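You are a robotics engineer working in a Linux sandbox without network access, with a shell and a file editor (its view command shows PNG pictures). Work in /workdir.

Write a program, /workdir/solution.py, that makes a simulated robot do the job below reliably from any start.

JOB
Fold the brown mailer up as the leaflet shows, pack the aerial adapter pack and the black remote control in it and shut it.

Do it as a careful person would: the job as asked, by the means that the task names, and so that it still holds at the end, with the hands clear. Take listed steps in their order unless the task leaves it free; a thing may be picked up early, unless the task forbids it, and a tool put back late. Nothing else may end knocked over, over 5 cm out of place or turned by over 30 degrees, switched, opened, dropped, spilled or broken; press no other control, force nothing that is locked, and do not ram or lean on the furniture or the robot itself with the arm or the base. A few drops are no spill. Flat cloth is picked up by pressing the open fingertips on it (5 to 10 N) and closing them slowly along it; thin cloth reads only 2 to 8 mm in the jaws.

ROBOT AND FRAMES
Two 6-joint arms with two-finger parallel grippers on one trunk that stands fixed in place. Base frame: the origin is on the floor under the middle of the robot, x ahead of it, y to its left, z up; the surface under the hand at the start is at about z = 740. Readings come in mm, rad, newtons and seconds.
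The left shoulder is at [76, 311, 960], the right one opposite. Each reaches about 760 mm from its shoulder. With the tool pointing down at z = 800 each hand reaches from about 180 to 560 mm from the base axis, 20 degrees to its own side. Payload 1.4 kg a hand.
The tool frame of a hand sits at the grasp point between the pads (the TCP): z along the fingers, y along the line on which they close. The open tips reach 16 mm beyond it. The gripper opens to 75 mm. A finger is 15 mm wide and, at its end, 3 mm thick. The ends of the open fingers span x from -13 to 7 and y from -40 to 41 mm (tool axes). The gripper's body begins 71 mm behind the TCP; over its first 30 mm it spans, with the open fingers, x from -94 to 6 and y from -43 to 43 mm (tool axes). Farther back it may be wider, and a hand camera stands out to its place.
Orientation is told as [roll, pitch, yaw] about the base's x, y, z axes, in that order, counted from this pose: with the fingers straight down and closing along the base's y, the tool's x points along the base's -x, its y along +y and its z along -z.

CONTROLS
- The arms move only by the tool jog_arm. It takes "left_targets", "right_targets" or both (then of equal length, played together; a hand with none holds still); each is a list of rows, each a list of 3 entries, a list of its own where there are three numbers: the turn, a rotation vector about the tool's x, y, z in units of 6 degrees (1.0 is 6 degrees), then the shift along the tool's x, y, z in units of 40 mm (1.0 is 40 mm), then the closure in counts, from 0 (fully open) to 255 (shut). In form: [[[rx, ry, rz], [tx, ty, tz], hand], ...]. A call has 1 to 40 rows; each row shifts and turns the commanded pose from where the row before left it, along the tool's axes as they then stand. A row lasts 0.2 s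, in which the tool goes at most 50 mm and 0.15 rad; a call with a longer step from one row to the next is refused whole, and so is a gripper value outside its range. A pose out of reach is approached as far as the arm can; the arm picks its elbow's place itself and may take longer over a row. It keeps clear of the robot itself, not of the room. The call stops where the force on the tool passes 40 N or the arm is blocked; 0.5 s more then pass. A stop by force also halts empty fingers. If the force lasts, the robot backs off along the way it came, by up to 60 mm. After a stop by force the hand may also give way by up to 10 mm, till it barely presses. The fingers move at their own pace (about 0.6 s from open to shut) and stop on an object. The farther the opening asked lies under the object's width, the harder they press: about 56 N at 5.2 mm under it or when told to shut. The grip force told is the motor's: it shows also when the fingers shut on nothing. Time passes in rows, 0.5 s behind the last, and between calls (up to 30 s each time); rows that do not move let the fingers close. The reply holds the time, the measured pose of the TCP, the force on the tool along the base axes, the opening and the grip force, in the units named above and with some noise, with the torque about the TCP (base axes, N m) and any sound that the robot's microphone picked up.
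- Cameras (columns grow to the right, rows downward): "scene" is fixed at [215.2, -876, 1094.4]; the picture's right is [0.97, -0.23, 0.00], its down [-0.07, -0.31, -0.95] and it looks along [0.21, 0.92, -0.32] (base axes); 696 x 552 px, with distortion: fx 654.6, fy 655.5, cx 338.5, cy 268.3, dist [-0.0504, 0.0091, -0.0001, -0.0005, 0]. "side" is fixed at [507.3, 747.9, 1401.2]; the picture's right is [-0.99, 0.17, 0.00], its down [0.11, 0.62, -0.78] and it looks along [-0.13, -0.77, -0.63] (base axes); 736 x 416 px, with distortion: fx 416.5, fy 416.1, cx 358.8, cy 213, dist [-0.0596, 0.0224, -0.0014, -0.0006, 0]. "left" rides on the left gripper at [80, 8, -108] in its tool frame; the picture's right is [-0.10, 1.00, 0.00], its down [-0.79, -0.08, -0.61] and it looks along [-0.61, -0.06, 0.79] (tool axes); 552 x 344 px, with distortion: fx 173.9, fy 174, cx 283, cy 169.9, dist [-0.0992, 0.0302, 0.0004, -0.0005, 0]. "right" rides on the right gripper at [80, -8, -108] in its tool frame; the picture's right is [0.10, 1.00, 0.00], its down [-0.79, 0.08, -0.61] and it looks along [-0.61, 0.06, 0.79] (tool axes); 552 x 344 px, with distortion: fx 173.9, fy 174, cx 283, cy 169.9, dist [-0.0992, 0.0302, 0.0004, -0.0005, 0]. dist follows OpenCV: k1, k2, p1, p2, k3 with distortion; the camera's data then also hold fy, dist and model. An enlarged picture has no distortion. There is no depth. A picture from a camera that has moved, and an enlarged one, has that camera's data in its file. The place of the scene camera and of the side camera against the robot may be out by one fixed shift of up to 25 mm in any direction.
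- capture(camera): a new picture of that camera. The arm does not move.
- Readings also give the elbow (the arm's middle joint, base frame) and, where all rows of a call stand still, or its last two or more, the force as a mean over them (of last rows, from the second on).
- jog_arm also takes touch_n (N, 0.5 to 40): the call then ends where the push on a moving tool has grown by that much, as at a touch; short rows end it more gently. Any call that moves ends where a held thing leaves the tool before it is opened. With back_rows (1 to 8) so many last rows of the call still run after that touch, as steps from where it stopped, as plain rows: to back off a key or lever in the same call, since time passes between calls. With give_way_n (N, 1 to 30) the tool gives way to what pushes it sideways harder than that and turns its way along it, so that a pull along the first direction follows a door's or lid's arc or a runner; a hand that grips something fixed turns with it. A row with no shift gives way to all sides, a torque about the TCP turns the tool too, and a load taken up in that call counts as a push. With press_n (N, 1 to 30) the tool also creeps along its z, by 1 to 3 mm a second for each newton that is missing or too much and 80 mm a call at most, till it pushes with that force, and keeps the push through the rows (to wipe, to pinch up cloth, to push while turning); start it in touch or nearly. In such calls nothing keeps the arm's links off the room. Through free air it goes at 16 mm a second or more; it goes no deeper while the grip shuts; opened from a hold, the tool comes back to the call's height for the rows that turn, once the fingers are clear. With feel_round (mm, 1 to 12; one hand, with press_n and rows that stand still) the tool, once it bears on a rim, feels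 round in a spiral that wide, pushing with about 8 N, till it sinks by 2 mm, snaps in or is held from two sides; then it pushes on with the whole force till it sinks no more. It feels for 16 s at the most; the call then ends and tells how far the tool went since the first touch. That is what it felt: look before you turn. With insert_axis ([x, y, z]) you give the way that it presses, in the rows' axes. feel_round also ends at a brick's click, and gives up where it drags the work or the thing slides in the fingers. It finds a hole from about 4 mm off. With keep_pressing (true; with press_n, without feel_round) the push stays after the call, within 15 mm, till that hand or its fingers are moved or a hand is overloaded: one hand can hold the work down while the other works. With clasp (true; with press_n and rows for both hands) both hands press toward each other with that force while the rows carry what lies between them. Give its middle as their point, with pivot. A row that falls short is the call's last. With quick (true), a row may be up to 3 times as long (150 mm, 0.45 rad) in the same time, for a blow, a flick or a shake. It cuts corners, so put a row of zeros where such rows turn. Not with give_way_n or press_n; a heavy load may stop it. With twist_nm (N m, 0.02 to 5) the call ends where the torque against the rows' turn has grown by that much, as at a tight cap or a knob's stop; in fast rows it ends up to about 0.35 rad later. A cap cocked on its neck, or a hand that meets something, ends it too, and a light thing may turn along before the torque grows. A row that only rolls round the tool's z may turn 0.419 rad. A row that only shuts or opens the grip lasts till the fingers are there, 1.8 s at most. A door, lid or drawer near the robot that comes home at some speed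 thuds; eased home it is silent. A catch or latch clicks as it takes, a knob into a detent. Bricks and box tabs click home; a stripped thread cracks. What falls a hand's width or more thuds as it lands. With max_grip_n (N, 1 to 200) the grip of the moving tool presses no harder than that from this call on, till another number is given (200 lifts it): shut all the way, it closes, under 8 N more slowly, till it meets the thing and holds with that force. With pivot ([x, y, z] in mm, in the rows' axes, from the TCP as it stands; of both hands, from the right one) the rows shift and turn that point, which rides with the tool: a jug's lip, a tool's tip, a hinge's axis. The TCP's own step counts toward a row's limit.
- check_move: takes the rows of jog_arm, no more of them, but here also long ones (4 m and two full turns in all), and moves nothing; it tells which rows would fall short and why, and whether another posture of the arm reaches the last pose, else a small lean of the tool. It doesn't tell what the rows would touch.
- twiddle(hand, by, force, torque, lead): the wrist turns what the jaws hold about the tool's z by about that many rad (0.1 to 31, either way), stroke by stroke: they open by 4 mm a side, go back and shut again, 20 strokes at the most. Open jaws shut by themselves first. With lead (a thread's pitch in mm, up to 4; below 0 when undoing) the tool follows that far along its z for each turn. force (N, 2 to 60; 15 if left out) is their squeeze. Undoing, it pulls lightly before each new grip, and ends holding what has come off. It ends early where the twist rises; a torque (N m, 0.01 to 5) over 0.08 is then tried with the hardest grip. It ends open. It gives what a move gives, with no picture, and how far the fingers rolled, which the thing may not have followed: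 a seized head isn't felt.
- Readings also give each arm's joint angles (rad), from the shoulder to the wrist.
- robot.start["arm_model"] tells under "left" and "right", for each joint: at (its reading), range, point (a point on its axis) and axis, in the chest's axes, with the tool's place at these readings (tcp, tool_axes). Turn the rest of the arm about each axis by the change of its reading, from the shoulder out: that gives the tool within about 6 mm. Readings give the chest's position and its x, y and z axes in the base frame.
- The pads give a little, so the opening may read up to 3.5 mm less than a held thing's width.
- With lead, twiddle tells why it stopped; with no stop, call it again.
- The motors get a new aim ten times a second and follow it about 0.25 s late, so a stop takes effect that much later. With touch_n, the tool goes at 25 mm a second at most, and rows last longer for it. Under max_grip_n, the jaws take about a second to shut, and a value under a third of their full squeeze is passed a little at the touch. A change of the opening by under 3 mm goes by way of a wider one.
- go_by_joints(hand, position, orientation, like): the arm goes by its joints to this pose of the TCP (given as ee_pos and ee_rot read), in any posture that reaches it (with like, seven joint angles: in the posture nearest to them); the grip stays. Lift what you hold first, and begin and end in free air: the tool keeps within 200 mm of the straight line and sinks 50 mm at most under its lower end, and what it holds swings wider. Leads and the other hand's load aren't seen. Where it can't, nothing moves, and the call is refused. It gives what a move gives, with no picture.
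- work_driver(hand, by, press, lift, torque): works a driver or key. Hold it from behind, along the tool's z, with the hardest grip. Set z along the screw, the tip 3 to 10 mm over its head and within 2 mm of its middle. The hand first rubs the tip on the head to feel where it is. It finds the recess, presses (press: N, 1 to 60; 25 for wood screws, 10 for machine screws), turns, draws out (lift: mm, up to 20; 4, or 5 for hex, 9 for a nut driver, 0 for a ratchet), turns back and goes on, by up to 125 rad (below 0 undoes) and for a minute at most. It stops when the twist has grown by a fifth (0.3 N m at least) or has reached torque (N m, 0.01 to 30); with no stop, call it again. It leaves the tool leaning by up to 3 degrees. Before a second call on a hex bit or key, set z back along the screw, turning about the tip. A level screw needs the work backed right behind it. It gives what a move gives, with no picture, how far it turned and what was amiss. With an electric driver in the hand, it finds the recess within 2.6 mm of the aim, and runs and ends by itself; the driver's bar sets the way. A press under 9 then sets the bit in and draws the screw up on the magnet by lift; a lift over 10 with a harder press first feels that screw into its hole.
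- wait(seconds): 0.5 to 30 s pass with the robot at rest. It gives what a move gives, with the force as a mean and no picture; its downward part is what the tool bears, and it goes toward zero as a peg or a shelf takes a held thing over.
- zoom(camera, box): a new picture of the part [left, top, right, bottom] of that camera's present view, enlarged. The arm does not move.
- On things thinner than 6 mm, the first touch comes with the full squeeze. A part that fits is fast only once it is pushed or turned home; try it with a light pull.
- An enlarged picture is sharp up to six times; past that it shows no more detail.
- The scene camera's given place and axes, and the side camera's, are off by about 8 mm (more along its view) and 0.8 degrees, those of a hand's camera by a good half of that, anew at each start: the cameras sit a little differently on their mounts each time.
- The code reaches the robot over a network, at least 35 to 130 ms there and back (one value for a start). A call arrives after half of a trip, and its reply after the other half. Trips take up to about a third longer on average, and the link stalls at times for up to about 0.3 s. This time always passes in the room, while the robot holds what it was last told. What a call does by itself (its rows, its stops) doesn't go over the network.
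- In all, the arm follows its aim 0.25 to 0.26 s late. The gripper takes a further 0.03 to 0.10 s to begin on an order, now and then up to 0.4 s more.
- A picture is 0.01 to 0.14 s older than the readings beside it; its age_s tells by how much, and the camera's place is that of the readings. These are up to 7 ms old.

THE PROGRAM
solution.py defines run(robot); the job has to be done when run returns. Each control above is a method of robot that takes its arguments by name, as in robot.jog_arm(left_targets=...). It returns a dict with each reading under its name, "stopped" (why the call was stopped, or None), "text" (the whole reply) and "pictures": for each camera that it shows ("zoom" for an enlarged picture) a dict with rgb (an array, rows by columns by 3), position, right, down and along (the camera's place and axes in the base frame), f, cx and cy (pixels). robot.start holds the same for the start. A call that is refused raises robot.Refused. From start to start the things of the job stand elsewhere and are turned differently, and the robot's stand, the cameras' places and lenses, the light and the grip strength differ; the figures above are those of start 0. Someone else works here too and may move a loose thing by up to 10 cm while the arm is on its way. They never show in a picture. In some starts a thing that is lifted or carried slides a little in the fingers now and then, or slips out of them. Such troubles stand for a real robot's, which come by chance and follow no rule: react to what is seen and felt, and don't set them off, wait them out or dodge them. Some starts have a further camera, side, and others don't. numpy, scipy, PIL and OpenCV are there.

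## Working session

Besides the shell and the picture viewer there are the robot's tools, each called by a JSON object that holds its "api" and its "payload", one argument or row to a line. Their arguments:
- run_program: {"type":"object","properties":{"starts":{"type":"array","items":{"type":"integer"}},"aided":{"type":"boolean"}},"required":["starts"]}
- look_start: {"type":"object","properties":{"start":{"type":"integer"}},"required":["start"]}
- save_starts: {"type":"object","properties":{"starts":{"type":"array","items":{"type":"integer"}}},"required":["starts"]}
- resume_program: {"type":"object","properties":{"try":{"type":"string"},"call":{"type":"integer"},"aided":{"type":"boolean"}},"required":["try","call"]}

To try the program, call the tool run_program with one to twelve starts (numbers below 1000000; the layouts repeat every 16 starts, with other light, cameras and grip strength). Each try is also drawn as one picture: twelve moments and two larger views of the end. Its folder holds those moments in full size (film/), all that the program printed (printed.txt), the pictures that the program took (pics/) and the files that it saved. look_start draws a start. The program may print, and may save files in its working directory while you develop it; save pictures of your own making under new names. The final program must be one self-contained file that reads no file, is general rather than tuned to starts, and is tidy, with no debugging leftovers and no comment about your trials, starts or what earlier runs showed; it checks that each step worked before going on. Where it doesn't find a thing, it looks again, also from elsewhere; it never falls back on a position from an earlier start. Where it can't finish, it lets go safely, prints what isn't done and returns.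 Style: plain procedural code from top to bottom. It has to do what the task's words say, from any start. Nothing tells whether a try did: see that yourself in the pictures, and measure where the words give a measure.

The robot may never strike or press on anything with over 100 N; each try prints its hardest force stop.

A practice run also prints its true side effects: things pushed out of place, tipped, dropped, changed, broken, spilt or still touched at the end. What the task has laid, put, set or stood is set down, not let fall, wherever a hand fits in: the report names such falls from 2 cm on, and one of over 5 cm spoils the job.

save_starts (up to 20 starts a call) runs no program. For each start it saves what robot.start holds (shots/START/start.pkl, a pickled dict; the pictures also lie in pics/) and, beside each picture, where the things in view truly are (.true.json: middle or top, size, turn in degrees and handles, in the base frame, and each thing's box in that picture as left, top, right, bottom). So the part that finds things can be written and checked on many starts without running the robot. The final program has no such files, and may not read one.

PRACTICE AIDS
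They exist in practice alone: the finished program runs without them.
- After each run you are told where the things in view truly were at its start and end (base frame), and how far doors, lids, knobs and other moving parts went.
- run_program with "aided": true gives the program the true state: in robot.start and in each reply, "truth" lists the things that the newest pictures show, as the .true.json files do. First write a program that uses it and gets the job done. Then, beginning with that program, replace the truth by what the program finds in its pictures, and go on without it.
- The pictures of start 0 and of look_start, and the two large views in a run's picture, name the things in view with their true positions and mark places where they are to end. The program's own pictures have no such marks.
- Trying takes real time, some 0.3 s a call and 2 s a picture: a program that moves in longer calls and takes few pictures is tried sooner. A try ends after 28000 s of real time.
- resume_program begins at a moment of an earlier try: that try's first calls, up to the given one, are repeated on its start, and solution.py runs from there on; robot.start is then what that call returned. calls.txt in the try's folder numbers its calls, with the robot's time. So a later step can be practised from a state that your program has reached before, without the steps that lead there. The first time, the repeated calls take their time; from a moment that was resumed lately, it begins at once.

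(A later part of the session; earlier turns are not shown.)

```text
truly, at the start (base frame, mm): brown mailer middle [345.0, -54.0, 741.0], turned -180.0 degrees; aerial adapter pack middle [312.0, -479.0, 750.0], turned 7.0 degrees; brown mailer inside top [345.0, -58.0, 743.0], turned -180.0 degrees; black remote control middle [257.0, 230.0, 749.0], turned -63.0 degrees; brown mailer right front ear middle [230.0, 32.0, 741.0], turned to -0.0 degrees (shut 90.0, open 0.0); brown mailer lid middle [346.0, -228.0, 741.0], turned to -0.0 degrees (shut 90.0, open 0.0); brown mailer front wall middle [344.0, 34.0, 741.0], turned to 0.0 degrees (shut 90.0, open 0.0); brown mailer tuck flap middle [347.0, -311.0, 741.0], turned to -0.0 degrees (shut 90.0, open 0.0); brown mailer right outer wall middle [220.0, -55.0, 741.0], turned to -0.0 degrees (shut 90.0, open 0.0); brown mailer left lid wing middle [451.0, -228.0, 741.0], turned to 0.0 degrees (shut 90.0, open 0.0); brown mailer right wall top middle [185.0, -55.0, 741.0], turned to -0.0 degrees (shut 90.0, open 0.0); brown mailer back wall middle [346.0, -142.0, 741.0], turned to -0.0 degrees (shut 90.0, open 0.0); brown mailer right lid wing middle [241.0, -229.0, 741.0], turned to 0.0 degrees (shut 90.0, open 0.0); brown mailer right inner wall middle [151.0, -55.0, 741.0], turned to -0.0 degrees (shut 90.0, open 0.0); brown mailer left back ear middle [461.0, -140.0, 741.0], turned to 0.0 degrees (shut 90.0, open 0.0); brown mailer right back ear middle [231.0, -141.0, 741.0], turned to 0.0 degrees (shut 90.0, open 0.0)
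truly, at the end (base frame, mm): brown mailer middle [451.0, 42.0, 741.0], turned -82.0 degrees; aerial adapter pack middle [458.0, 11.0, 753.0], turned 11.0 degrees; brown mailer inside top [455.0, 42.0, 743.0], turned -82.0 degrees; black remote control middle [452.0, 73.0, 752.0], turned -83.0 degrees; brown mailer left wall top middle [439.0, 131.0, 805.0], turned to 89.6 degrees (shut 90.0, open 0.0); brown mailer left front ear middle [408.0, 127.0, 772.0], turned to 89.5 degrees (shut 90.0, open 0.0); brown mailer left outer wall middle [439.0, 134.0, 773.0], turned to 89.6 degrees (shut 90.0, open 0.0); brown mailer left inner wall middle [440.0, 127.0, 774.0], turned to 89.7 degrees (shut 90.0, open 0.0); brown mailer left lid wing middle [443.0, 118.0, 780.0], turned to 103.2 degrees (shut 90.0, open 0.0); brown mailer left back ear middle [470.0, 135.0, 771.0], turned to 89.5 degrees (shut 90.0, open 0.0); brown mailer right wall top middle [463.0, -48.0, 805.0], turned to 87.7 degrees (shut 90.0, open 0.0); brown mailer right front ear middle [431.0, -52.0, 772.0], turned to 89.5 degrees (shut 90.0, open 0.0); brown mailer lid middle [452.0, 42.0, 802.0], turned to 91.7 degrees (shut 90.0, open 0.0); brown mailer right outer wall middle [463.0, -51.0, 773.0], turned to 89.6 degrees (shut 90.0, open 0.0); brown mailer right inner wall middle [462.0, -44.0, 774.0], turned to 91.6 degrees (shut 90.0, open 0.0); brown mailer front wall middle [395.0, 34.0, 773.0], turned to 89.2 degrees (shut 90.0, open 0.0)
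truly, parts that move: brown mailer right front ear turns from 90 (shut) to 0 (open) degrees: -0 at the start, -38.4 to 172 on the way, 89.5 at the end; brown mailer lid turns from 90 (shut) to 0 (open) degrees: -0 at the start, -23.7 to 91.8 on the way, 91.7 at the end; brown mailer front wall turns from 90 (shut) to 0 (open) degrees: 0 at the start, -0.2 to 152.4 on the way, 89.2 at the end; brown mailer tuck flap turns from 90 (shut) to 0 (open) degrees: -0 at the start, -0 to 115.2 on the way, 87.9 at the end; brown mailer right outer wall turns from 90 (shut) to 0 (open) degrees: -0 at the start, -0 to 90 on the way, 89.6 at the end; brown mailer left lid wing turns from 90 (shut) to 0 (open) degrees: 0 at the start, 0 to 172 on the way, 103.2 at the end; brown mailer right wall top turns from 90 (shut) to 0 (open) degrees: -0 at the start, -0.1 to 89.1 on the way, 87.7 at the end; brown mailer back wall turns from 90 (shut) to 0 (open) degrees: -0 at the start, -0 to 160.6 on the way, 90.6 at the end
The mailer is folded, packed and shut.

start 104: the program ran to its end; ended at 111 s after 65 calls; force stops 1, the hardest at 40 N; side effects: kit box flap is still touched; picture: runs/088_start104/film.png
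truly, at the start (base frame, mm): brown mailer middle [386.0, -33.0, 741.0], turned 15.0 degrees; aerial adapter pack middle [444.0, -325.0, 750.0], turned -4.0 degrees; brown mailer inside top [385.0, -30.0, 743.0], turned 15.0 degrees; black remote control middle [373.0, 340.0, 749.0], turned -91.0 degrees; brown mailer lid middle [340.0, 135.0, 741.0], turned to -0.0 degrees (shut 90.0, open 0.0); brown mailer back wall middle [363.0, 52.0, 741.0], turned to -0.0 degrees (shut 90.0, open 0.0); brown mailer left lid wing middle [238.0, 107.0, 741.0], turned to 0.0 degrees (shut 90.0, open 0.0); brown mailer left back ear middle [252.0, 20.0, 741.0], turned to 0.0 degrees (shut 90.0, open 0.0); brown mailer tuck flap middle [318.0, 215.0, 741.0], turned to -0.0 degrees (shut 90.0, open 0.0); brown mailer right lid wing middle [441.0, 163.0, 741.0], turned to 0.0 degrees (shut 90.0, open 0.0); brown mailer right back ear middle [474.0, 81.0, 741.0], turned to 0.0 degrees (shut 90.0, open 0.0); brown mailer left outer wall middle [265.0, -66.0, 741.0], turned to -0.0 degrees (shut 90.0, open 0.0); brown mailer left wall top middle [232.0, -76.0, 741.0], turned to 0.0 degrees (shut 90.0, open 0.0); brown mailer left inner wall middle [199.0, -85.0, 741.0], turned to 0.0 degrees (shut 90.0, open 0.0); brown mailer left front ear middle [298.0, -147.0, 741.0], turned to -0.0 degrees (shut 90.0, open 0.0); brown mailer right outer wall middle [506.0, 0.0, 741.0], turned to -0.0 degrees (shut 90.0, open 0.0)
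truly, at the end (base frame, mm): brown mailer middle [401.0, -109.0, 752.0], turned -3.0 degrees; aerial adapter pack middle [399.0, -426.0, 750.0], turned 0.0 degrees; brown mailer inside top [402.0, -105.0, 754.0], turned -3.0 degrees; black remote control middle [404.0, 422.0, 749.0], turned -89.0 degrees; brown mailer tuck flap middle [412.0, 130.0, 835.0], turned to 0.9 degrees (shut 90.0, open 0.0); brown mailer lid middle [409.0, 58.0, 795.0], turned to 19.3 degrees (shut 90.0, open 0.0); brown mailer right lid wing middle [514.0, 53.0, 796.0], turned to 0.1 degrees (shut 90.0, open 0.0); brown mailer left lid wing middle [304.0, 63.0, 796.0], turned to 1.0 degrees (shut 90.0, open 0.0); brown mailer back wall middle [405.0, -21.0, 764.0], turned to 2.9 degrees (shut 90.0, open 0.0); brown mailer right back ear middle [520.0, -28.0, 764.0], turned to 0.2 degrees (shut 90.0, open 0.0); brown mailer left back ear middle [290.0, -18.0, 764.0], turned to 0.2 degrees (shut 90.0, open 0.0); brown mailer right outer wall middle [526.0, -114.0, 753.0], turned to 0.2 degrees (shut 90.0, open 0.0); brown mailer left front ear middle [283.0, -190.0, 744.0], turned to 0.2 degrees (shut 90.0, open 0.0); brown mailer left outer wall middle [276.0, -103.0, 753.0], turned to 0.3 degrees (shut 90.0, open 0.0); brown mailer front wall middle [397.0, -196.0, 744.0], turned to 2.3 degrees (shut 90.0, open 0.0); brown mailer right wall top middle [561.0, -116.0, 753.0], turned to -0.0 degrees (shut 90.0, open 0.0)
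truly, parts that move: brown mailer lid turns from 90 (shut) to 0 (open) degrees: -0 at the start, -0 to 33.9 on the way, 19.3 at the end; brown mailer back wall turns from 90 (shut) to 0 (open) degrees: -0 at the start, -0 to 10.1 on the way, 2.9 at the end; brown mailer left lid wing turns from 90 (shut) to 0 (open) degrees: 0 at the start, 0 to 5.2 on the way, 1 at the end; brown mailer left back ear turns from 90 (shut) to 0 (open) degrees: 0 at the start, 0 to 0.2 on the way, 0.2 at the end; brown mailer tuck flap turns from 90 (shut) to 0 (open) degrees: -0 at the start, -0 to 1 on the way, 0.9 at the end; brown mailer right lid wing turns from 90 (shut) to 0 (open) degrees: 0 at the start, 0 to 0.1 on the way, 0.1 at the end; brown mailer right back ear turns from 90 (shut) to 0 (open) degrees: 0 at the start, 0 to 0.2 on the way, 0.2 at the end; brown mailer left outer wall turns from 90 (shut) to 0 (open) degrees: -0 at the start, -0 to 0.3 on the way, 0.3 at the end
Stopped, as a move was cut short: stopped in row 14 (right hand): the force on the tool passed its limit at 40 N (the readings are from after the stop); the commanded pose is now the measured one. Not done: fold the back wall, fold the front wall, fold the ears in, roll the side walls, pack the things, shut the lid.

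start 106: the program ran to its end; ended at 633 s after 277 calls; force stops 0; side effects: none; picture: runs/088_start106/film.png
truly, at the start (base frame, mm): brown mailer middle [457.0, -85.0, 741.0], turned -66.0 degrees; aerial adapter pack middle [386.0, -381.0, 750.0], turned -29.0 degrees; brown mailer inside top [461.0, -83.0, 743.0], turned -66.0 degrees; black remote control middle [559.0, 201.0, 749.0], turned -6.0 degrees; brown mailer front wall middle [377.0, -121.0, 741.0], turned to 0.0 degrees (shut 90.0, open 0.0); brown mailer right front ear middle [426.0, -225.0, 741.0], turned to -0.0 degrees (shut 90.0, open 0.0); brown mailer right outer wall middle [509.0, -199.0, 741.0], turned to -0.0 degrees (shut 90.0, open 0.0); brown mailer left front ear middle [331.0, -16.0, 741.0], turned to -0.0 degrees (shut 90.0, open 0.0); brown mailer right wall top middle [523.0, -231.0, 741.0], turned to 0.0 degrees (shut 90.0, open 0.0); brown mailer right inner wall middle [537.0, -262.0, 741.0], turned to 0.0 degrees (shut 90.0, open 0.0); brown mailer left outer wall middle [406.0, 29.0, 741.0], turned to -0.0 degrees (shut 90.0, open 0.0); brown mailer right back ear middle [583.0, -154.0, 741.0], turned to 0.0 degrees (shut 90.0, open 0.0); brown mailer back wall middle [537.0, -49.0, 741.0], turned to -0.0 degrees (shut 90.0, open 0.0); brown mailer left wall top middle [391.0, 61.0, 741.0], turned to 0.0 degrees (shut 90.0, open 0.0); brown mailer left inner wall middle [377.0, 92.0, 741.0], turned to 0.0 degrees (shut 90.0, open 0.0); brown mailer left back ear middle [489.0, 56.0, 741.0], turned to 0.0 degrees (shut 90.0, open 0.0)
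truly, at the end (base frame, mm): brown mailer middle [445.0, 29.0, 741.0], turned -84.0 degrees; aerial adapter pack middle [452.0, 0.0, 753.0], turned 7.0 degrees; brown mailer inside top [449.0, 30.0, 743.0], turned -84.0 degrees; black remote control middle [445.0, 63.0, 752.0], turned 96.0 degrees; brown mailer left wall top middle [436.0, 119.0, 805.0], turned to 89.6 degrees (shut 90.0, open 0.0); brown mailer left front ear middle [405.0, 116.0, 772.0], turned to 89.5 degrees (shut 90.0, open 0.0); brown mailer left outer wall middle [436.0, 122.0, 773.0], turned to 89.6 degrees (shut 90.0, open 0.0); brown mailer left inner wall middle [437.0, 115.0, 774.0], turned to 89.8 degrees (shut 90.0, open 0.0); brown mailer left lid wing middle [440.0, 106.0, 780.0], turned to 103.3 degrees (shut 90.0, open 0.0); brown mailer left back ear middle [468.0, 122.0, 772.0], turned to 89.5 degrees (shut 90.0, open 0.0); brown mailer right wall top middle [454.0, -61.0, 805.0], turned to 90.0 degrees (shut 90.0, open 0.0); brown mailer right front ear middle [422.0, -64.0, 772.0], turned to 89.5 degrees (shut 90.0, open 0.0); brown mailer right outer wall middle [455.0, -64.0, 773.0], turned to 89.6 degrees (shut 90.0, open 0.0); brown mailer lid middle [447.0, 29.0, 802.0], turned to 92.1 degrees (shut 90.0, open 0.0); brown mailer right inner wall middle [454.0, -57.0, 774.0], turned to 89.4 degrees (shut 90.0, open 0.0); brown mailer right lid wing middle [455.0, -47.0, 780.0], turned to 103.1 degrees (shut 90.0, open 0.0)
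truly, parts that move: brown mailer front wall turns from 90 (shut) to 0 (open) degrees: 0 at the start, 0 to 151.5 on the way, 88.7 at the end; brown mailer right front ear turns from 90 (shut) to 0 (open) degrees: -0 at the start, -35.3 to 172 on the way, 89.5 at the end; brown mailer right outer wall turns from 90 (shut) to 0 (open) degrees: -0 at the start, -0 to 90.4 on the way, 89.6 at the end; brown mailer left front ear turns from 90 (shut) to 0 (open) degrees: -0 at the start, -35.3 to 172 on the way, 89.5 at the end; brown mailer right wall top turns from 90 (shut) to 0 (open) degrees: 0 at the start, 0 to 91 on the way, 90 at the end; brown mailer right inner wall turns from 90 (shut) to 0 (open) degrees: 0 at the start, 0 to 110.7 on the way, 89.4 at the end; brown mailer left outer wall turns from 90 (shut) to 0 (open) degrees: -0 at the start, -0.1 to 90.3 on the way, 89.6 at the end; brown mailer right back ear turns from 90 (shut) to 0 (open) degrees: 0 at the start, -76.9 to 172 on the way, 89.5 at the end
The mailer is folded, packed and shut.

start 110: the program ran to its end; ended at 626 s after 269 calls; force stops 0; side effects: none; picture: runs/088_start110/film.png
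truly, at the start (base frame, mm): brown mailer middle [355.0, -57.0, 741.0], turned 44.0 degrees; aerial adapter pack middle [488.0, -237.0, 750.0], turned -8.0 degrees; brown mailer inside top [353.0, -54.0, 743.0], turned 44.0 degrees; black remote control middle [441.0, 274.0, 749.0], turned -105.0 degrees; brown mailer left front ear middle [333.0, -199.0, 741.0], turned to -0.0 degrees (shut 90.0, open 0.0); brown mailer left outer wall middle [265.0, -144.0, 741.0], turned to -0.0 degrees (shut 90.0, open 0.0); brown mailer left wall top middle [240.0, -168.0, 741.0], turned to 0.0 degrees (shut 90.0, open 0.0); brown mailer front wall middle [416.0, -120.0, 741.0], turned to 0.0 degrees (shut 90.0, open 0.0); brown mailer left inner wall middle [215.0, -192.0, 741.0], turned to 0.0 degrees (shut 90.0, open 0.0); brown mailer left back ear middle [212.0, -74.0, 741.0], turned to 0.0 degrees (shut 90.0, open 0.0); brown mailer back wall middle [294.0, 6.0, 741.0], turned to -0.0 degrees (shut 90.0, open 0.0); brown mailer right front ear middle [498.0, -40.0, 741.0], turned to -0.0 degrees (shut 90.0, open 0.0); brown mailer right outer wall middle [445.0, 30.0, 741.0], turned to -0.0 degrees (shut 90.0, open 0.0); brown mailer left lid wing middle [158.0, -4.0, 741.0], turned to 0.0 degrees (shut 90.0, open 0.0); brown mailer right wall top middle [471.0, 54.0, 741.0], turned to 0.0 degrees (shut 90.0, open 0.0); brown mailer right back ear middle [378.0, 85.0, 741.0], turned to 0.0 degrees (shut 90.0, open 0.0)
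truly, at the end (base frame, mm): brown mailer middle [443.0, 38.0, 741.0], turned -85.0 degrees; aerial adapter pack middle [448.0, 12.0, 753.0], turned 5.0 degrees; brown mailer inside top [447.0, 39.0, 743.0], turned -85.0 degrees; black remote control middle [445.0, 74.0, 752.0], turned -85.0 degrees; brown mailer left wall top middle [435.0, 128.0, 805.0], turned to 89.4 degrees (shut 90.0, open 0.0); brown mailer left front ear middle [403.0, 125.0, 772.0], turned to 89.5 degrees (shut 90.0, open 0.0); brown mailer left outer wall middle [435.0, 131.0, 773.0], turned to 89.6 degrees (shut 90.0, open 0.0); brown mailer left inner wall middle [436.0, 124.0, 774.0], turned to 89.9 degrees (shut 90.0, open 0.0); brown mailer left lid wing middle [438.0, 115.0, 780.0], turned to 103.3 degrees (shut 90.0, open 0.0); brown mailer left back ear middle [466.0, 131.0, 771.0], turned to 89.5 degrees (shut 90.0, open 0.0); brown mailer right wall top middle [451.0, -52.0, 805.0], turned to 89.9 degrees (shut 90.0, open 0.0); brown mailer right front ear middle [419.0, -54.0, 772.0], turned to 89.5 degrees (shut 90.0, open 0.0); brown mailer right outer wall middle [451.0, -55.0, 773.0], turned to 89.6 degrees (shut 90.0, open 0.0); brown mailer lid middle [443.0, 38.0, 802.0], turned to 91.2 degrees (shut 90.0, open 0.0); brown mailer right inner wall middle [451.0, -48.0, 774.0], turned to 89.4 degrees (shut 90.0, open 0.0); brown mailer right lid wing middle [451.0, -38.0, 780.0], turned to 103.2 degrees (shut 90.0, open 0.0)
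truly, parts that move: brown mailer left front ear turns from 90 (shut) to 0 (open) degrees: -0 at the start, -34.8 to 172 on the way, 89.5 at the end; brown mailer left outer wall turns from 90 (shut) to 0 (open) degrees: -0 at the start, -0 to 90 on the way, 89.6 at the end; brown mailer left wall top turns from 90 (shut) to 0 (open) degrees: 0 at the start, 0 to 90.3 on the way, 89.4 at the end; brown mailer front wall turns from 90 (shut) to 0 (open) degrees: 0 at the start, 0 to 151.3 on the way, 88.7 at the end; brown mailer left inner wall turns from 90 (shut) to 0 (open) degrees: 0 at the start, 0 to 110.5 on the way, 89.9 at the end; brown mailer left back ear turns from 90 (shut) to 0 (open) degrees: 0 at the start, -75.4 to 172 on the way, 89.5 at the end; brown mailer back wall turns from 90 (shut) to 0 (open) degrees: -0 at the start, -0 to 160.4 on the way, 91.2 at the end; brown mailer right front ear turns from 90 (shut) to 0 (open) degrees: -0 at the start, -34.8 to 172 on the way, 89.5 at the end
The mailer is folded, packed and shut.

start 111: the program ran to its end; ended at 631 s after 280 calls; force stops 0; side effects: none; picture: runs/088_start111/film.png
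truly, at the start (base frame, mm): brown mailer middle [297.0, -20.0, 741.0], turned -88.0 degrees; aerial adapter pack middle [283.0, -416.0, 750.0], turned 65.0 degrees; brown mailer inside top [301.0, -20.0, 743.0], turned -88.0 degrees; black remote control middle [354.0, 287.0, 749.0], turned -84.0 degrees; brown mailer left outer wall middle [292.0, 105.0, 741.0], turned to -0.0 degrees (shut 90.0, open 0.0); brown mailer left wall top middle [290.0, 140.0, 741.0], turned to 0.0 degrees (shut 90.0, open 0.0); brown mailer left inner wall middle [289.0, 174.0, 741.0], turned to 0.0 degrees (shut 90.0, open 0.0); brown mailer left back ear middle [379.0, 99.0, 741.0], turned to 0.0 degrees (shut 90.0, open 0.0); brown mailer left front ear middle [206.0, 91.0, 741.0], turned to -0.0 degrees (shut 90.0, open 0.0); brown mailer right inner wall middle [306.0, -214.0, 741.0], turned to 0.0 degrees (shut 90.0, open 0.0); brown mailer right wall top middle [304.0, -179.0, 741.0], turned to 0.0 degrees (shut 90.0, open 0.0); brown mailer back wall middle [385.0, -16.0, 741.0], turned to -0.0 degrees (shut 90.0, open 0.0); brown mailer right outer wall middle [303.0, -145.0, 741.0], turned to -0.0 degrees (shut 90.0, open 0.0); brown mailer left lid wing middle [467.0, 93.0, 741.0], turned to 0.0 degrees (shut 90.0, open 0.0); brown mailer right back ear middle [389.0, -131.0, 741.0], turned to 0.0 degrees (shut 90.0, open 0.0); brown mailer front wall middle [210.0, -24.0, 741.0], turned to 0.0 degrees (shut 90.0, open 0.0)
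truly, at the end (base frame, mm): brown mailer middle [450.0, 38.0, 741.0], turned -85.0 degrees; aerial adapter pack middle [453.0, 8.0, 753.0], turned 6.0 degrees; black remote control middle [451.0, 71.0, 752.0], turned -85.0 degrees; brown mailer left wall top middle [441.0, 128.0, 805.0], turned to 88.9 degrees (shut 90.0, open 0.0); brown mailer left front ear middle [410.0, 125.0, 772.0], turned to 89.5 degrees (shut 90.0, open 0.0); brown mailer left outer wall middle [441.0, 132.0, 773.0], turned to 89.6 degrees (shut 90.0, open 0.0); brown mailer left inner wall middle [442.0, 124.0, 774.0], turned to 90.5 degrees (shut 90.0, open 0.0); brown mailer left lid wing middle [446.0, 115.0, 780.0], turned to 103.3 degrees (shut 90.0, open 0.0); brown mailer left back ear middle [473.0, 131.0, 772.0], turned to 89.5 degrees (shut 90.0, open 0.0); brown mailer right wall top middle [458.0, -51.0, 805.0], turned to 89.3 degrees (shut 90.0, open 0.0); brown mailer right front ear middle [426.0, -54.0, 772.0], turned to 89.5 degrees (shut 90.0, open 0.0); brown mailer lid middle [452.0, 39.0, 802.0], turned to 93.2 degrees (shut 90.0, open 0.0); brown mailer right outer wall middle [458.0, -55.0, 773.0], turned to 89.6 degrees (shut 90.0, open 0.0); brown mailer right inner wall middle [457.0, -48.0, 774.0], turned to 90.0 degrees (shut 90.0, open 0.0); brown mailer right lid wing middle [460.0, -38.0, 780.0], turned to 103.2 degrees (shut 90.0, open 0.0); brown mailer front wall middle [393.0, 33.0, 773.0], turned to 88.9 degrees (shut 90.0, open 0.0)
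truly, parts that move: brown mailer left outer wall turns from 90 (shut) to 0 (open) degrees: -0 at the start, -0 to 90.4 on the way, 89.6 at the end; brown mailer left wall top turns from 90 (shut) to 0 (open) degrees: 0 at the start, 0 to 90.4 on the way, 88.9 at the end; brown mailer left inner wall turns from 90 (shut) to 0 (open) degrees: 0 at the start, 0 to 111.4 on the way, 90.5 at the end; brown mailer left back ear turns from 90 (shut) to 0 (open) degrees: 0 at the start, -74.6 to 171.9 on the way, 89.5 at the end; brown mailer left front ear turns from 90 (shut) to 0 (open) degrees: -0 at the start, -33 to 172 on the way, 89.5 at the end; brown mailer right inner wall turns from 90 (shut) to 0 (open) degrees: 0 at the start, 0 to 110.8 on the way, 90 at the end; brown mailer right wall top turns from 90 (shut) to 0 (open) degrees: 0 at the start, 0 to 90.3 on the way, 89.3 at the end; brown mailer back wall turns from 90 (shut) to 0 (open) degrees: -0 at the start, -0 to 160.2 on the way, 89.2 at the end
The mailer is folded, packed and shut.
```

```bash
cd /workdir && wc -l src/*.py && cat src/e_fold.py
```

```text
  186 src/a_geom.py
  202 src/b_motion.py
  419 src/c_vision.py
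  138 src/d_steps.py
  262 src/e_fold.py
  139 src/f_pack.py
  112 src/g_shut.py
  136 src/h_job.py
 1594 total

# ---------------------------------------------------------------- folding
# Places and directions are in the mailer's frame here, mirrored in u while S["flip"] is -1.

WORK = flat_at(392, 0, -90)


def tip(p, yaw, lean, toward, opening=0, pitch=0):
    """The tool's pose with its fingertips at p; with an opening, the one that lies away from `toward`.
    A pitch turns it about the line of the jaws, so that the fin rises."""
    if S["flip"] < 0:
        p, yaw, toward = (-p[0], p[1], p[2]), 180 - yaw, 180 - toward
    R = tool((0, 0, 0), yaw, lean, toward)[:3, :3] @ rot((0, -np.radians(pitch), 0))
    return S["box"] @ frame(R, p - R @ vec(0, -np.sign(R[:, 1] @ rot_z(toward)[:, 0]) * opening / 2, 16))


def pushing(hand, T, force):
    return pressing(hand, T, S["box"][:3, :3] @ (vec(S["flip"], 1, 1) * force))


def pinned(hand, u, v, yaw, lean, toward, force=(0, 0, -9)):
    """The poses by which a shut hand comes down on the card and holds it."""
    T = tip((u, v, CARD + 2), yaw, lean, toward)
    return [frame(p=(0, 0, 25)) @ T, T, pushing(hand, T, force)]


def on_flap(hinge, out, r, angle, off=0.0):
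    """The point r from a crease, `off` behind the flap that lay toward `out` and is turned up by `angle`."""
    a, d = np.radians(angle), rot_z(out)[:, 0]
    return vec(*hinge, CARD / 2) + d * (r * np.cos(a) + off * np.sin(a)) + vec(0, 0, r * np.sin(a) - off * np.cos(a))


def edge_lift(hand, panel, spot, out, yaw, angle, push, bend, follow=1.0, pitch=0):
    """The poses by which a finger's pad takes a flat panel up by its edge, which faces `out` at `spot`, and those
    by which it lets go. It pushes against the edge with `push` N; `bend` N across the panel make its crease give."""
    n = rot_z(out)[:, 0]

    def turned(a):
        return turn_about(vec(*PANELS[panel][1], CARD / 2), vec(*PANELS[panel][2], 0), np.radians(a))

    def at(a, off, up=0.0):
        return tip(apply(turned(a), vec(*spot, CARD / 2 + up) + off * n), yaw, 5 - a * follow, out + 180, 62, pitch)

    def bearing(a, inward, up):
        return pushing(hand, at(a, -1), turned(a)[:3, :3] @ (vec(0, 0, up) - inward * n))
    path = [at(0, 14, 18), at(0, 12, -8), at(0, -10, -8), bearing(0, push / 2, -6), bearing(0, push, -6)]
    path += [bearing(angle * t, push, min(bend + 2, 20 * t)) for t in (0.03, 0.08, 0.15, 0.25, 0.4, 0.6, 0.8, 1.0)]
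    return path, [at(angle - 3, 8), at(angle - 8, 25)]


def wall_push(hand, s, u, a, newtons):
    """The pose in which a finger pushes on the back wall (s = 1) or the front wall (s = -1), turned up by a."""
    r, lean = np.interp(a, (90, 130), (50, 51)), np.interp(a, (20, 60, 90, 135, 175), (62, 72, 68, 50, 36))
    along = on_flap((0, 0), 90 * s, 0, np.interp(a, (20, 100, 130, 155), (20, 100, 150, 176)), -newtons) - (0, 0, CARD / 2)
    return pushing(hand, tip(on_flap((u, 56.5 * s), 90 * s, r, a, 4), 0, lean, -90 * s), along)


def raise_wall(hand, s, u, first):
    must(move({hand: [wall_push(hand, s, u, a, 4.5) for a in np.linspace(first, 120, 9)]}, mm=10)); note("at 120")
    move({hand: [wall_push(hand, s, u, 128, 4.5), wall_push(hand, s, u, 136, 8)]}, mm=12); note("at 136")


def overbend_wall(hand, s, u):
    """Presses a wall down over the floor so far that it springs back to upright."""
    move({hand: [wall_push(hand, s, u, a, f) for a, f in ((144, 13), (152, 17), (160, 22), (168, 26))]}, mm=12, rest=10); note("over")
    must(move({hand: [wall_push(hand, s, u, a, 0) for a in range(150, 69, -16)] + [tip((u, 135 * s, 60), 0, 60, -90 * s)]}, mm=18))


def lift_lid(folder, holder):
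    """Takes the flat lid up by its wing's edge, so that it stays a little off the table."""
    lift, leave = edge_lift(folder, "lid", (-98, 216.3), 110, 20, 29, 11, 2)
    hold = pinned(holder, -52, 95, 0, 48, 90, (-1, 3, -24))
    must(move({holder: [raised(hold[0], 30)], folder: [raised(lift[0], 30)]}, opening={holder: 0, folder: 62}))
    must(move({holder: hold}, mm=20))
    must(move({folder: lift[:5]}, mm=10)); note("push")
    must(move({folder: lift[5:]}, mm=8)); note("up")
    must(move({folder: leave + [tip((-60, 310, 90), 0, 10, -90)]}, mm=25))
    must(move({holder: hold[1::-1]}, mm=25))


def fold_back_wall(folder, holder, angle):
    """Folds the back wall up from `angle`. A flat one is first drawn up by the lid: the finger goes in close to the
    lid's crease and never slides toward it, or that crease would give instead."""
    hold = pinned(holder, -15, -26, 0, 55, 90, (0, 1, -22))
    if angle < 35:
        start = [tip((0, 320, 70), 0, 30, -90), tip((0, 320, 40), 0, 55, -90), tip((0, 305, 10), 0, 55, -90)]
        under = [(272, 10, 55), (252, 36, 72), (212, 74, 82), (172, 60, 82), (152, 48, 82), (144, 44, 80)]
        arc = ((40, 100, 80), (55, 103, 80), (70, 105, 80), (85, 106, 80), (98, 106, 80), (70, 103, 80), (50, 98, 78), (44, 48, 72))
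        under += [(*on_flap((0, 56.5), 90, r, a)[1:], lean) for a, r, lean in arc]
    else:
        start = [tip((0, 310, 100), 0, 45, -90), tip((0, 290, 55), 0, 72, -90)]
        under = [(160, 45, 75), (*on_flap((0, 56.5), 90, 50, angle, 15)[1:], 72)]
    must(move({holder: hold, folder: start}, mm=20, opening={holder: 0, folder: 0})); note("held")
    must(move({folder: [tip((0, v, w), 0, lean, -90) for v, w, lean in under]}, mm=14)); note("under")
    raise_wall(folder, 1, 0, max(angle, 50))
    overbend_wall(folder, 1, 0)
    must(move({holder: hold[1::-1] + [tip((0, -100, 80), 0, 50, 90)]}, mm=25)); note("back")


def fold_front_wall(folder, holder, angle):
    """Folds the front wall up from `angle`. To get a finger under a flat one, the holder tips the mailer by its lid."""
    def tilting(a, v=70):
        return tip(apply(turn_about(vec(0, 56.5, 0), vec(-1, 0, 0), np.radians(a)), (0, v, 205)), 0, 35, 0)
    over = [tip((0, 200, 150), 0, 30, -90), tip((0, 160, 250), 0, 42, 0), tip((0, 20, 250), 0, 42, 0), tilting(0, 20)]
    must(move({holder: over, folder: [tip((52, -170, 60), 0, 55, 90)]}, opening={holder: 0, folder: 0})); note("over")
    if angle < 25:
        must(move({holder: [tilting(a) for a in (0, 12, 24)]}, mm=12)); note("tilt")
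        must(move({folder: [tip((52, -150, 14), 0, 60, 90), tip((52, -97, 12), 0, 60, 90)]}, mm=15))
        must(move({holder: [tilting(12), tilting(0), tilting(0, 10)]}, mm=15))
        S["box"] = S["box"] @ frame(p=(0, 10, 0))
    hold = pinned(holder, -50, 22, -10, 16, 30, (0, -1, -25))
    must(move({holder: [raised(hold[0], 60)] + hold}, mm=15)); note("held")
    raise_wall(folder, -1, 52, max(angle - 10, 25))
    over = [tip((-50, 10, 90), 0, 15, 0), tip((-15, 10, 180), 0, 32, -20), tip((0, 20, 255), 0, 42, -10), tip((0, 180, 255), 0, 42, 0)]
    must(move({holder: hold[1::-1] + over + [own_side(holder, 330, 300, 960)]}, mm=30)); note("lifted")
    overbend_wall(folder, -1, 52); note("front")


def pinch(hand, poses, opening):
    """Comes in along poses of the mailer's frame and shuts the jaws on card. Where it gets none, it looks again."""
    poses = [inv(S["box"]) @ T for T in poses]
    for _ in range(3):
        path = [S["box"] @ T for T in poses]
        must(move({hand: path[:2]}, opening={hand: opening}, mm=35))
        must(move({hand: path[2:]}, mm=18))
        if jaws(hand, 0, 3) > 1:
            return
        jaws(hand, opening); note("missed")
        must(move({hand: path[::-1]}, mm=25))
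        relocate()
    raise Trouble("the mailer could not be gripped")


def carry(hand, goal, fin):
    """Slides the mailer to `goal` by its front wall."""
    pinch(hand, [tip((0, v, w), fin, 0, 0) for v, w in ((-110, 110), (-56.5, 85), (-56.5, 33))], 55); note("pinch")
    held, grip = inv(S["box"]) @ where(hand), inv(S["box"]) @ tip((0, -56.5, 33), fin, 0, 0)
    path = [raised(blend(S["box"], goal, t) @ grip, 2) for t in np.linspace(0, 1, 6)]
    must(move({hand: path}, mm=20, rad=0.07))
    B = where(hand) @ inv(held)
    S["box"] = flat_at(*B[:2, 3], yaw_of(B)); note("carried")
    jaws(hand, 45)
    must(move({hand: [tip((0, -56.5, 85), fin, 0, 0)]}, mm=25))


def turn_lid_away(hand):
    """Turns the mailer in two grips till its front wall faces the robot."""
    s = S["flip"] = SIDE[OTHER[hand]]
    must(move({OTHER[hand]: [own_side(OTHER[hand], 330, 300, 960)]}))
    carry(hand, flat_at(WORK[0, 3], -50 * s, -90 + 35 * s), 0)
    must(move({hand: [own_side(hand, 300, 210, 860, yaw) for yaw in (-40, 40, 120)]}))
    carry(hand, WORK, 180)
    must(move({hand: [own_side(hand, 310, 150, 860, 90), own_side(hand, 340, 220, 880)]}))


def put_back():
    """Slides the mailer back to its working place if it has strayed."""
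    for _ in range(3):
        mm, rad = gap(S["box"], WORK)
        if mm < 28 and rad < 0.14:
            return
        hand = HANDS[int(S["box"][1, 3] < 0)]
        S["flip"] = SIDE[OTHER[hand]]
        must(move({OTHER[hand]: [own_side(OTHER[hand], 330, 300, 960)], hand: [own_side(hand, 300, 210, 860, 120)]}))
        carry(hand, WORK, 180)
        must(move({hand: [own_side(hand, 310, 150, 860, 90), own_side(hand, 340, 220, 880)]}))
        relocate()
    raise Trouble("the mailer could not be slid into place")


def wall_grip(tilt=0, shift=(0, 0, 0)):
    """The holder's pose on the front wall, with the folder's side of the mailer tilted up."""
    return tip(apply(turn_about(vec(-93, 0, 0), vec(0, -1, 0), np.radians(tilt)), vec(-54, -56.5, 41) + shift), 0, 38 + tilt, 0)


def hold_front(holder, folder):
    """The holder pinches the front wall and presses the mailer down by it."""
    S["flip"] = SIDE[holder]
    must(move({folder: [tip((210, 0, 120), 60, 40, 180)]}, opening={folder: 0}))
    pinch(holder, [wall_grip(0, shift) for shift in ((-70, -35, 95), (-12, -20, 55), (-3, -20, 10), (0, 0, 0))], 55)
    must(move({holder: [pushing(holder, wall_grip(), (0, 0, -16))]}, mm=15)); note("held")


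def let_go(holder):
    must(move({holder: [wall_grip()]}, mm=15))
    jaws(holder, 40)
    must(move({holder: [wall_grip(0, (-12, 0, 55)), wall_grip(0, (-140, 0, 95))]}, mm=25)); note("let go")


def fold_ears(folder):
    """Folds both ears on the folder's side in, nearly flat against their walls. The back ear is pushed low down
    at first: a higher push would turn its wall instead."""
    def back(e, r=38, off=7):
        u, v = rot_z(-e)[:2, :2] @ (r, off)
        w, yaw, lean, toward = (np.interp(e, (40, 100, 165), x) for x in ((11, 24, 28), (88, 40, 20), (58, 46, 46), (180, 158, 132)))
        return tip((90 + u, 56.5 + v, w), yaw, lean, toward)

    def front(e, r=38, off=7):
        u, v = rot_z(-e)[:2, :2] @ (r, off)
        return tip((90 + u, -56.5 - v, 28), 20, 45, np.interp(e, (0, 90, 165), (170, 183, 202)))
    up = frame(p=(0, 0, 25))
    for at in (back, front):
        must(move({folder: [up @ at(-10, 95, 20), up @ at(-40, 60, 20), at(-40, 50, 18)]}, mm=30))
        must(move({folder: [at(e) for e in range(-40, 211, 25)]}, mm=14, rest=4)); note("flat")
        must(move({folder: [at(e) for e in (170, 140, 110)] + [at(100, 40, 25), up @ at(100, 50, 70)]}, mm=18)); note("ear")
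    must(move({folder: [tip((200, -20, 110), 60, 40, 180)]}, mm=25))


def at_side(u, w, lean, opening=0, v=-30, pitch=10):
    return tip((u, v, w), 90, lean, 180, opening, pitch)


def behind_side(angle):
    """The folder's pose behind the side wall when that is turned up by `angle`."""
    a = np.radians(angle)
    return at_side(93.3 + 78 * np.cos(a), 1.5 + 78 * np.sin(a), 60, 0, 35 * a - 37, 19 * a + 6)


def stand_side(folder, holder):
    """Pushes the back wall upright, gets a finger under the side wall while the holder tilts the mailer, and stands
    it up. Tells whether it got there."""
    behind = [tip(p, 90, 67, 180) for p in ((190, 50, 50), (160, 92, 32), (76, 92, 32), (76, 64, 35), (76, 82, 35), (165, 82, 35))]
    must(move({folder: behind[:3]}, mm=30))
    must(move({folder: [behind[3], pushing(folder, behind[3], (0, -3, 0))]}, mm=12, rest=2)); note("upright")
    must(move({folder: behind[4:] + [at_side(255, 50, 55, v=0), at_side(255, 25, 55)]}, mm=30))
    must(move({holder: [wall_grip(), wall_grip(9, (0, 0, 4))]}, mm=15, rad=0.05)); note("tilted")
    must(move({folder: [at_side(250, 10, 58), at_side(185, 10, 58)]}, mm=20)); note("under")
    must(move({holder: [wall_grip(), pushing(holder, wall_grip(), (0, 0, -16))]}, mm=15, rad=0.05)); note("down")
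    must(move({folder: [behind_side(a) for a in range(12, 93, 10)]}, mm=12)); note("stands")
    return np.linalg.norm(fingertip(folder) - apply(behind_side(92), (0, 0, 16))) < 14


def press_side(hand):
    palm = at_side(90, 12, 0, 0, 25, 47)
    must(move({hand: [pressing(hand, palm, (0, 0, -f), (6, 0, -71)) for f in (0, 10, 20, 28)]}, mm=6, rest=4)); note(f"palm {S['clicks']}")
    must(move({hand: [palm]}, mm=15))


def roll_side(folder, holder):
    """Rolls the inner half of a standing side wall over the ears, squeezes the two halves together and presses on
    them with the palm till both tabs have clicked into the floor's slots. One more press takes them right home."""
    must(move({folder: [at_side(130, 22, 60, 75, 20, 38)]}, mm=12, opening={folder: 75}))
    roll = ((94, 24, 60, 75), (94, 22, 45, 70), (94, 21, 32, 58), (94, 20, 18, 44), (94, 20, 6, 32), (93, 22, 0, 22), (93, 22, 0, 22))
    path = [pushing(folder, at_side(*r, 22, 42), (0, 0, -f)) for r, f in zip(roll, (0, 2, 4, 4, 4, 2, 0))]
    must(move({folder: path}, mm=12, rad=0.09, opening={folder: [r[3] for r in roll]})); note("rolled")
    must(move({holder: [wall_grip()]}, mm=15))
    for _ in range(4):
        for _ in range(3):
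            width = jaws(folder, 5, 1)
            if width < 10.5:
                break
        note("squeezed")
        jaws(folder, 14, 1)
        jaws(folder, width + 0.5, 3); note("gripped")
        press_side(folder)
        if S["clicks"] >= 2:
            press_side(folder)
            break
        jaws(folder, 22, 1)
        must(move({folder: [path[-1]]}, mm=12))
    jaws(folder, 30, 1)
    must(move({folder: [at_side(90, 90, 0, 0, 15, 40), at_side(200, 120, 25)]}, mm=25)); note("seated")
```

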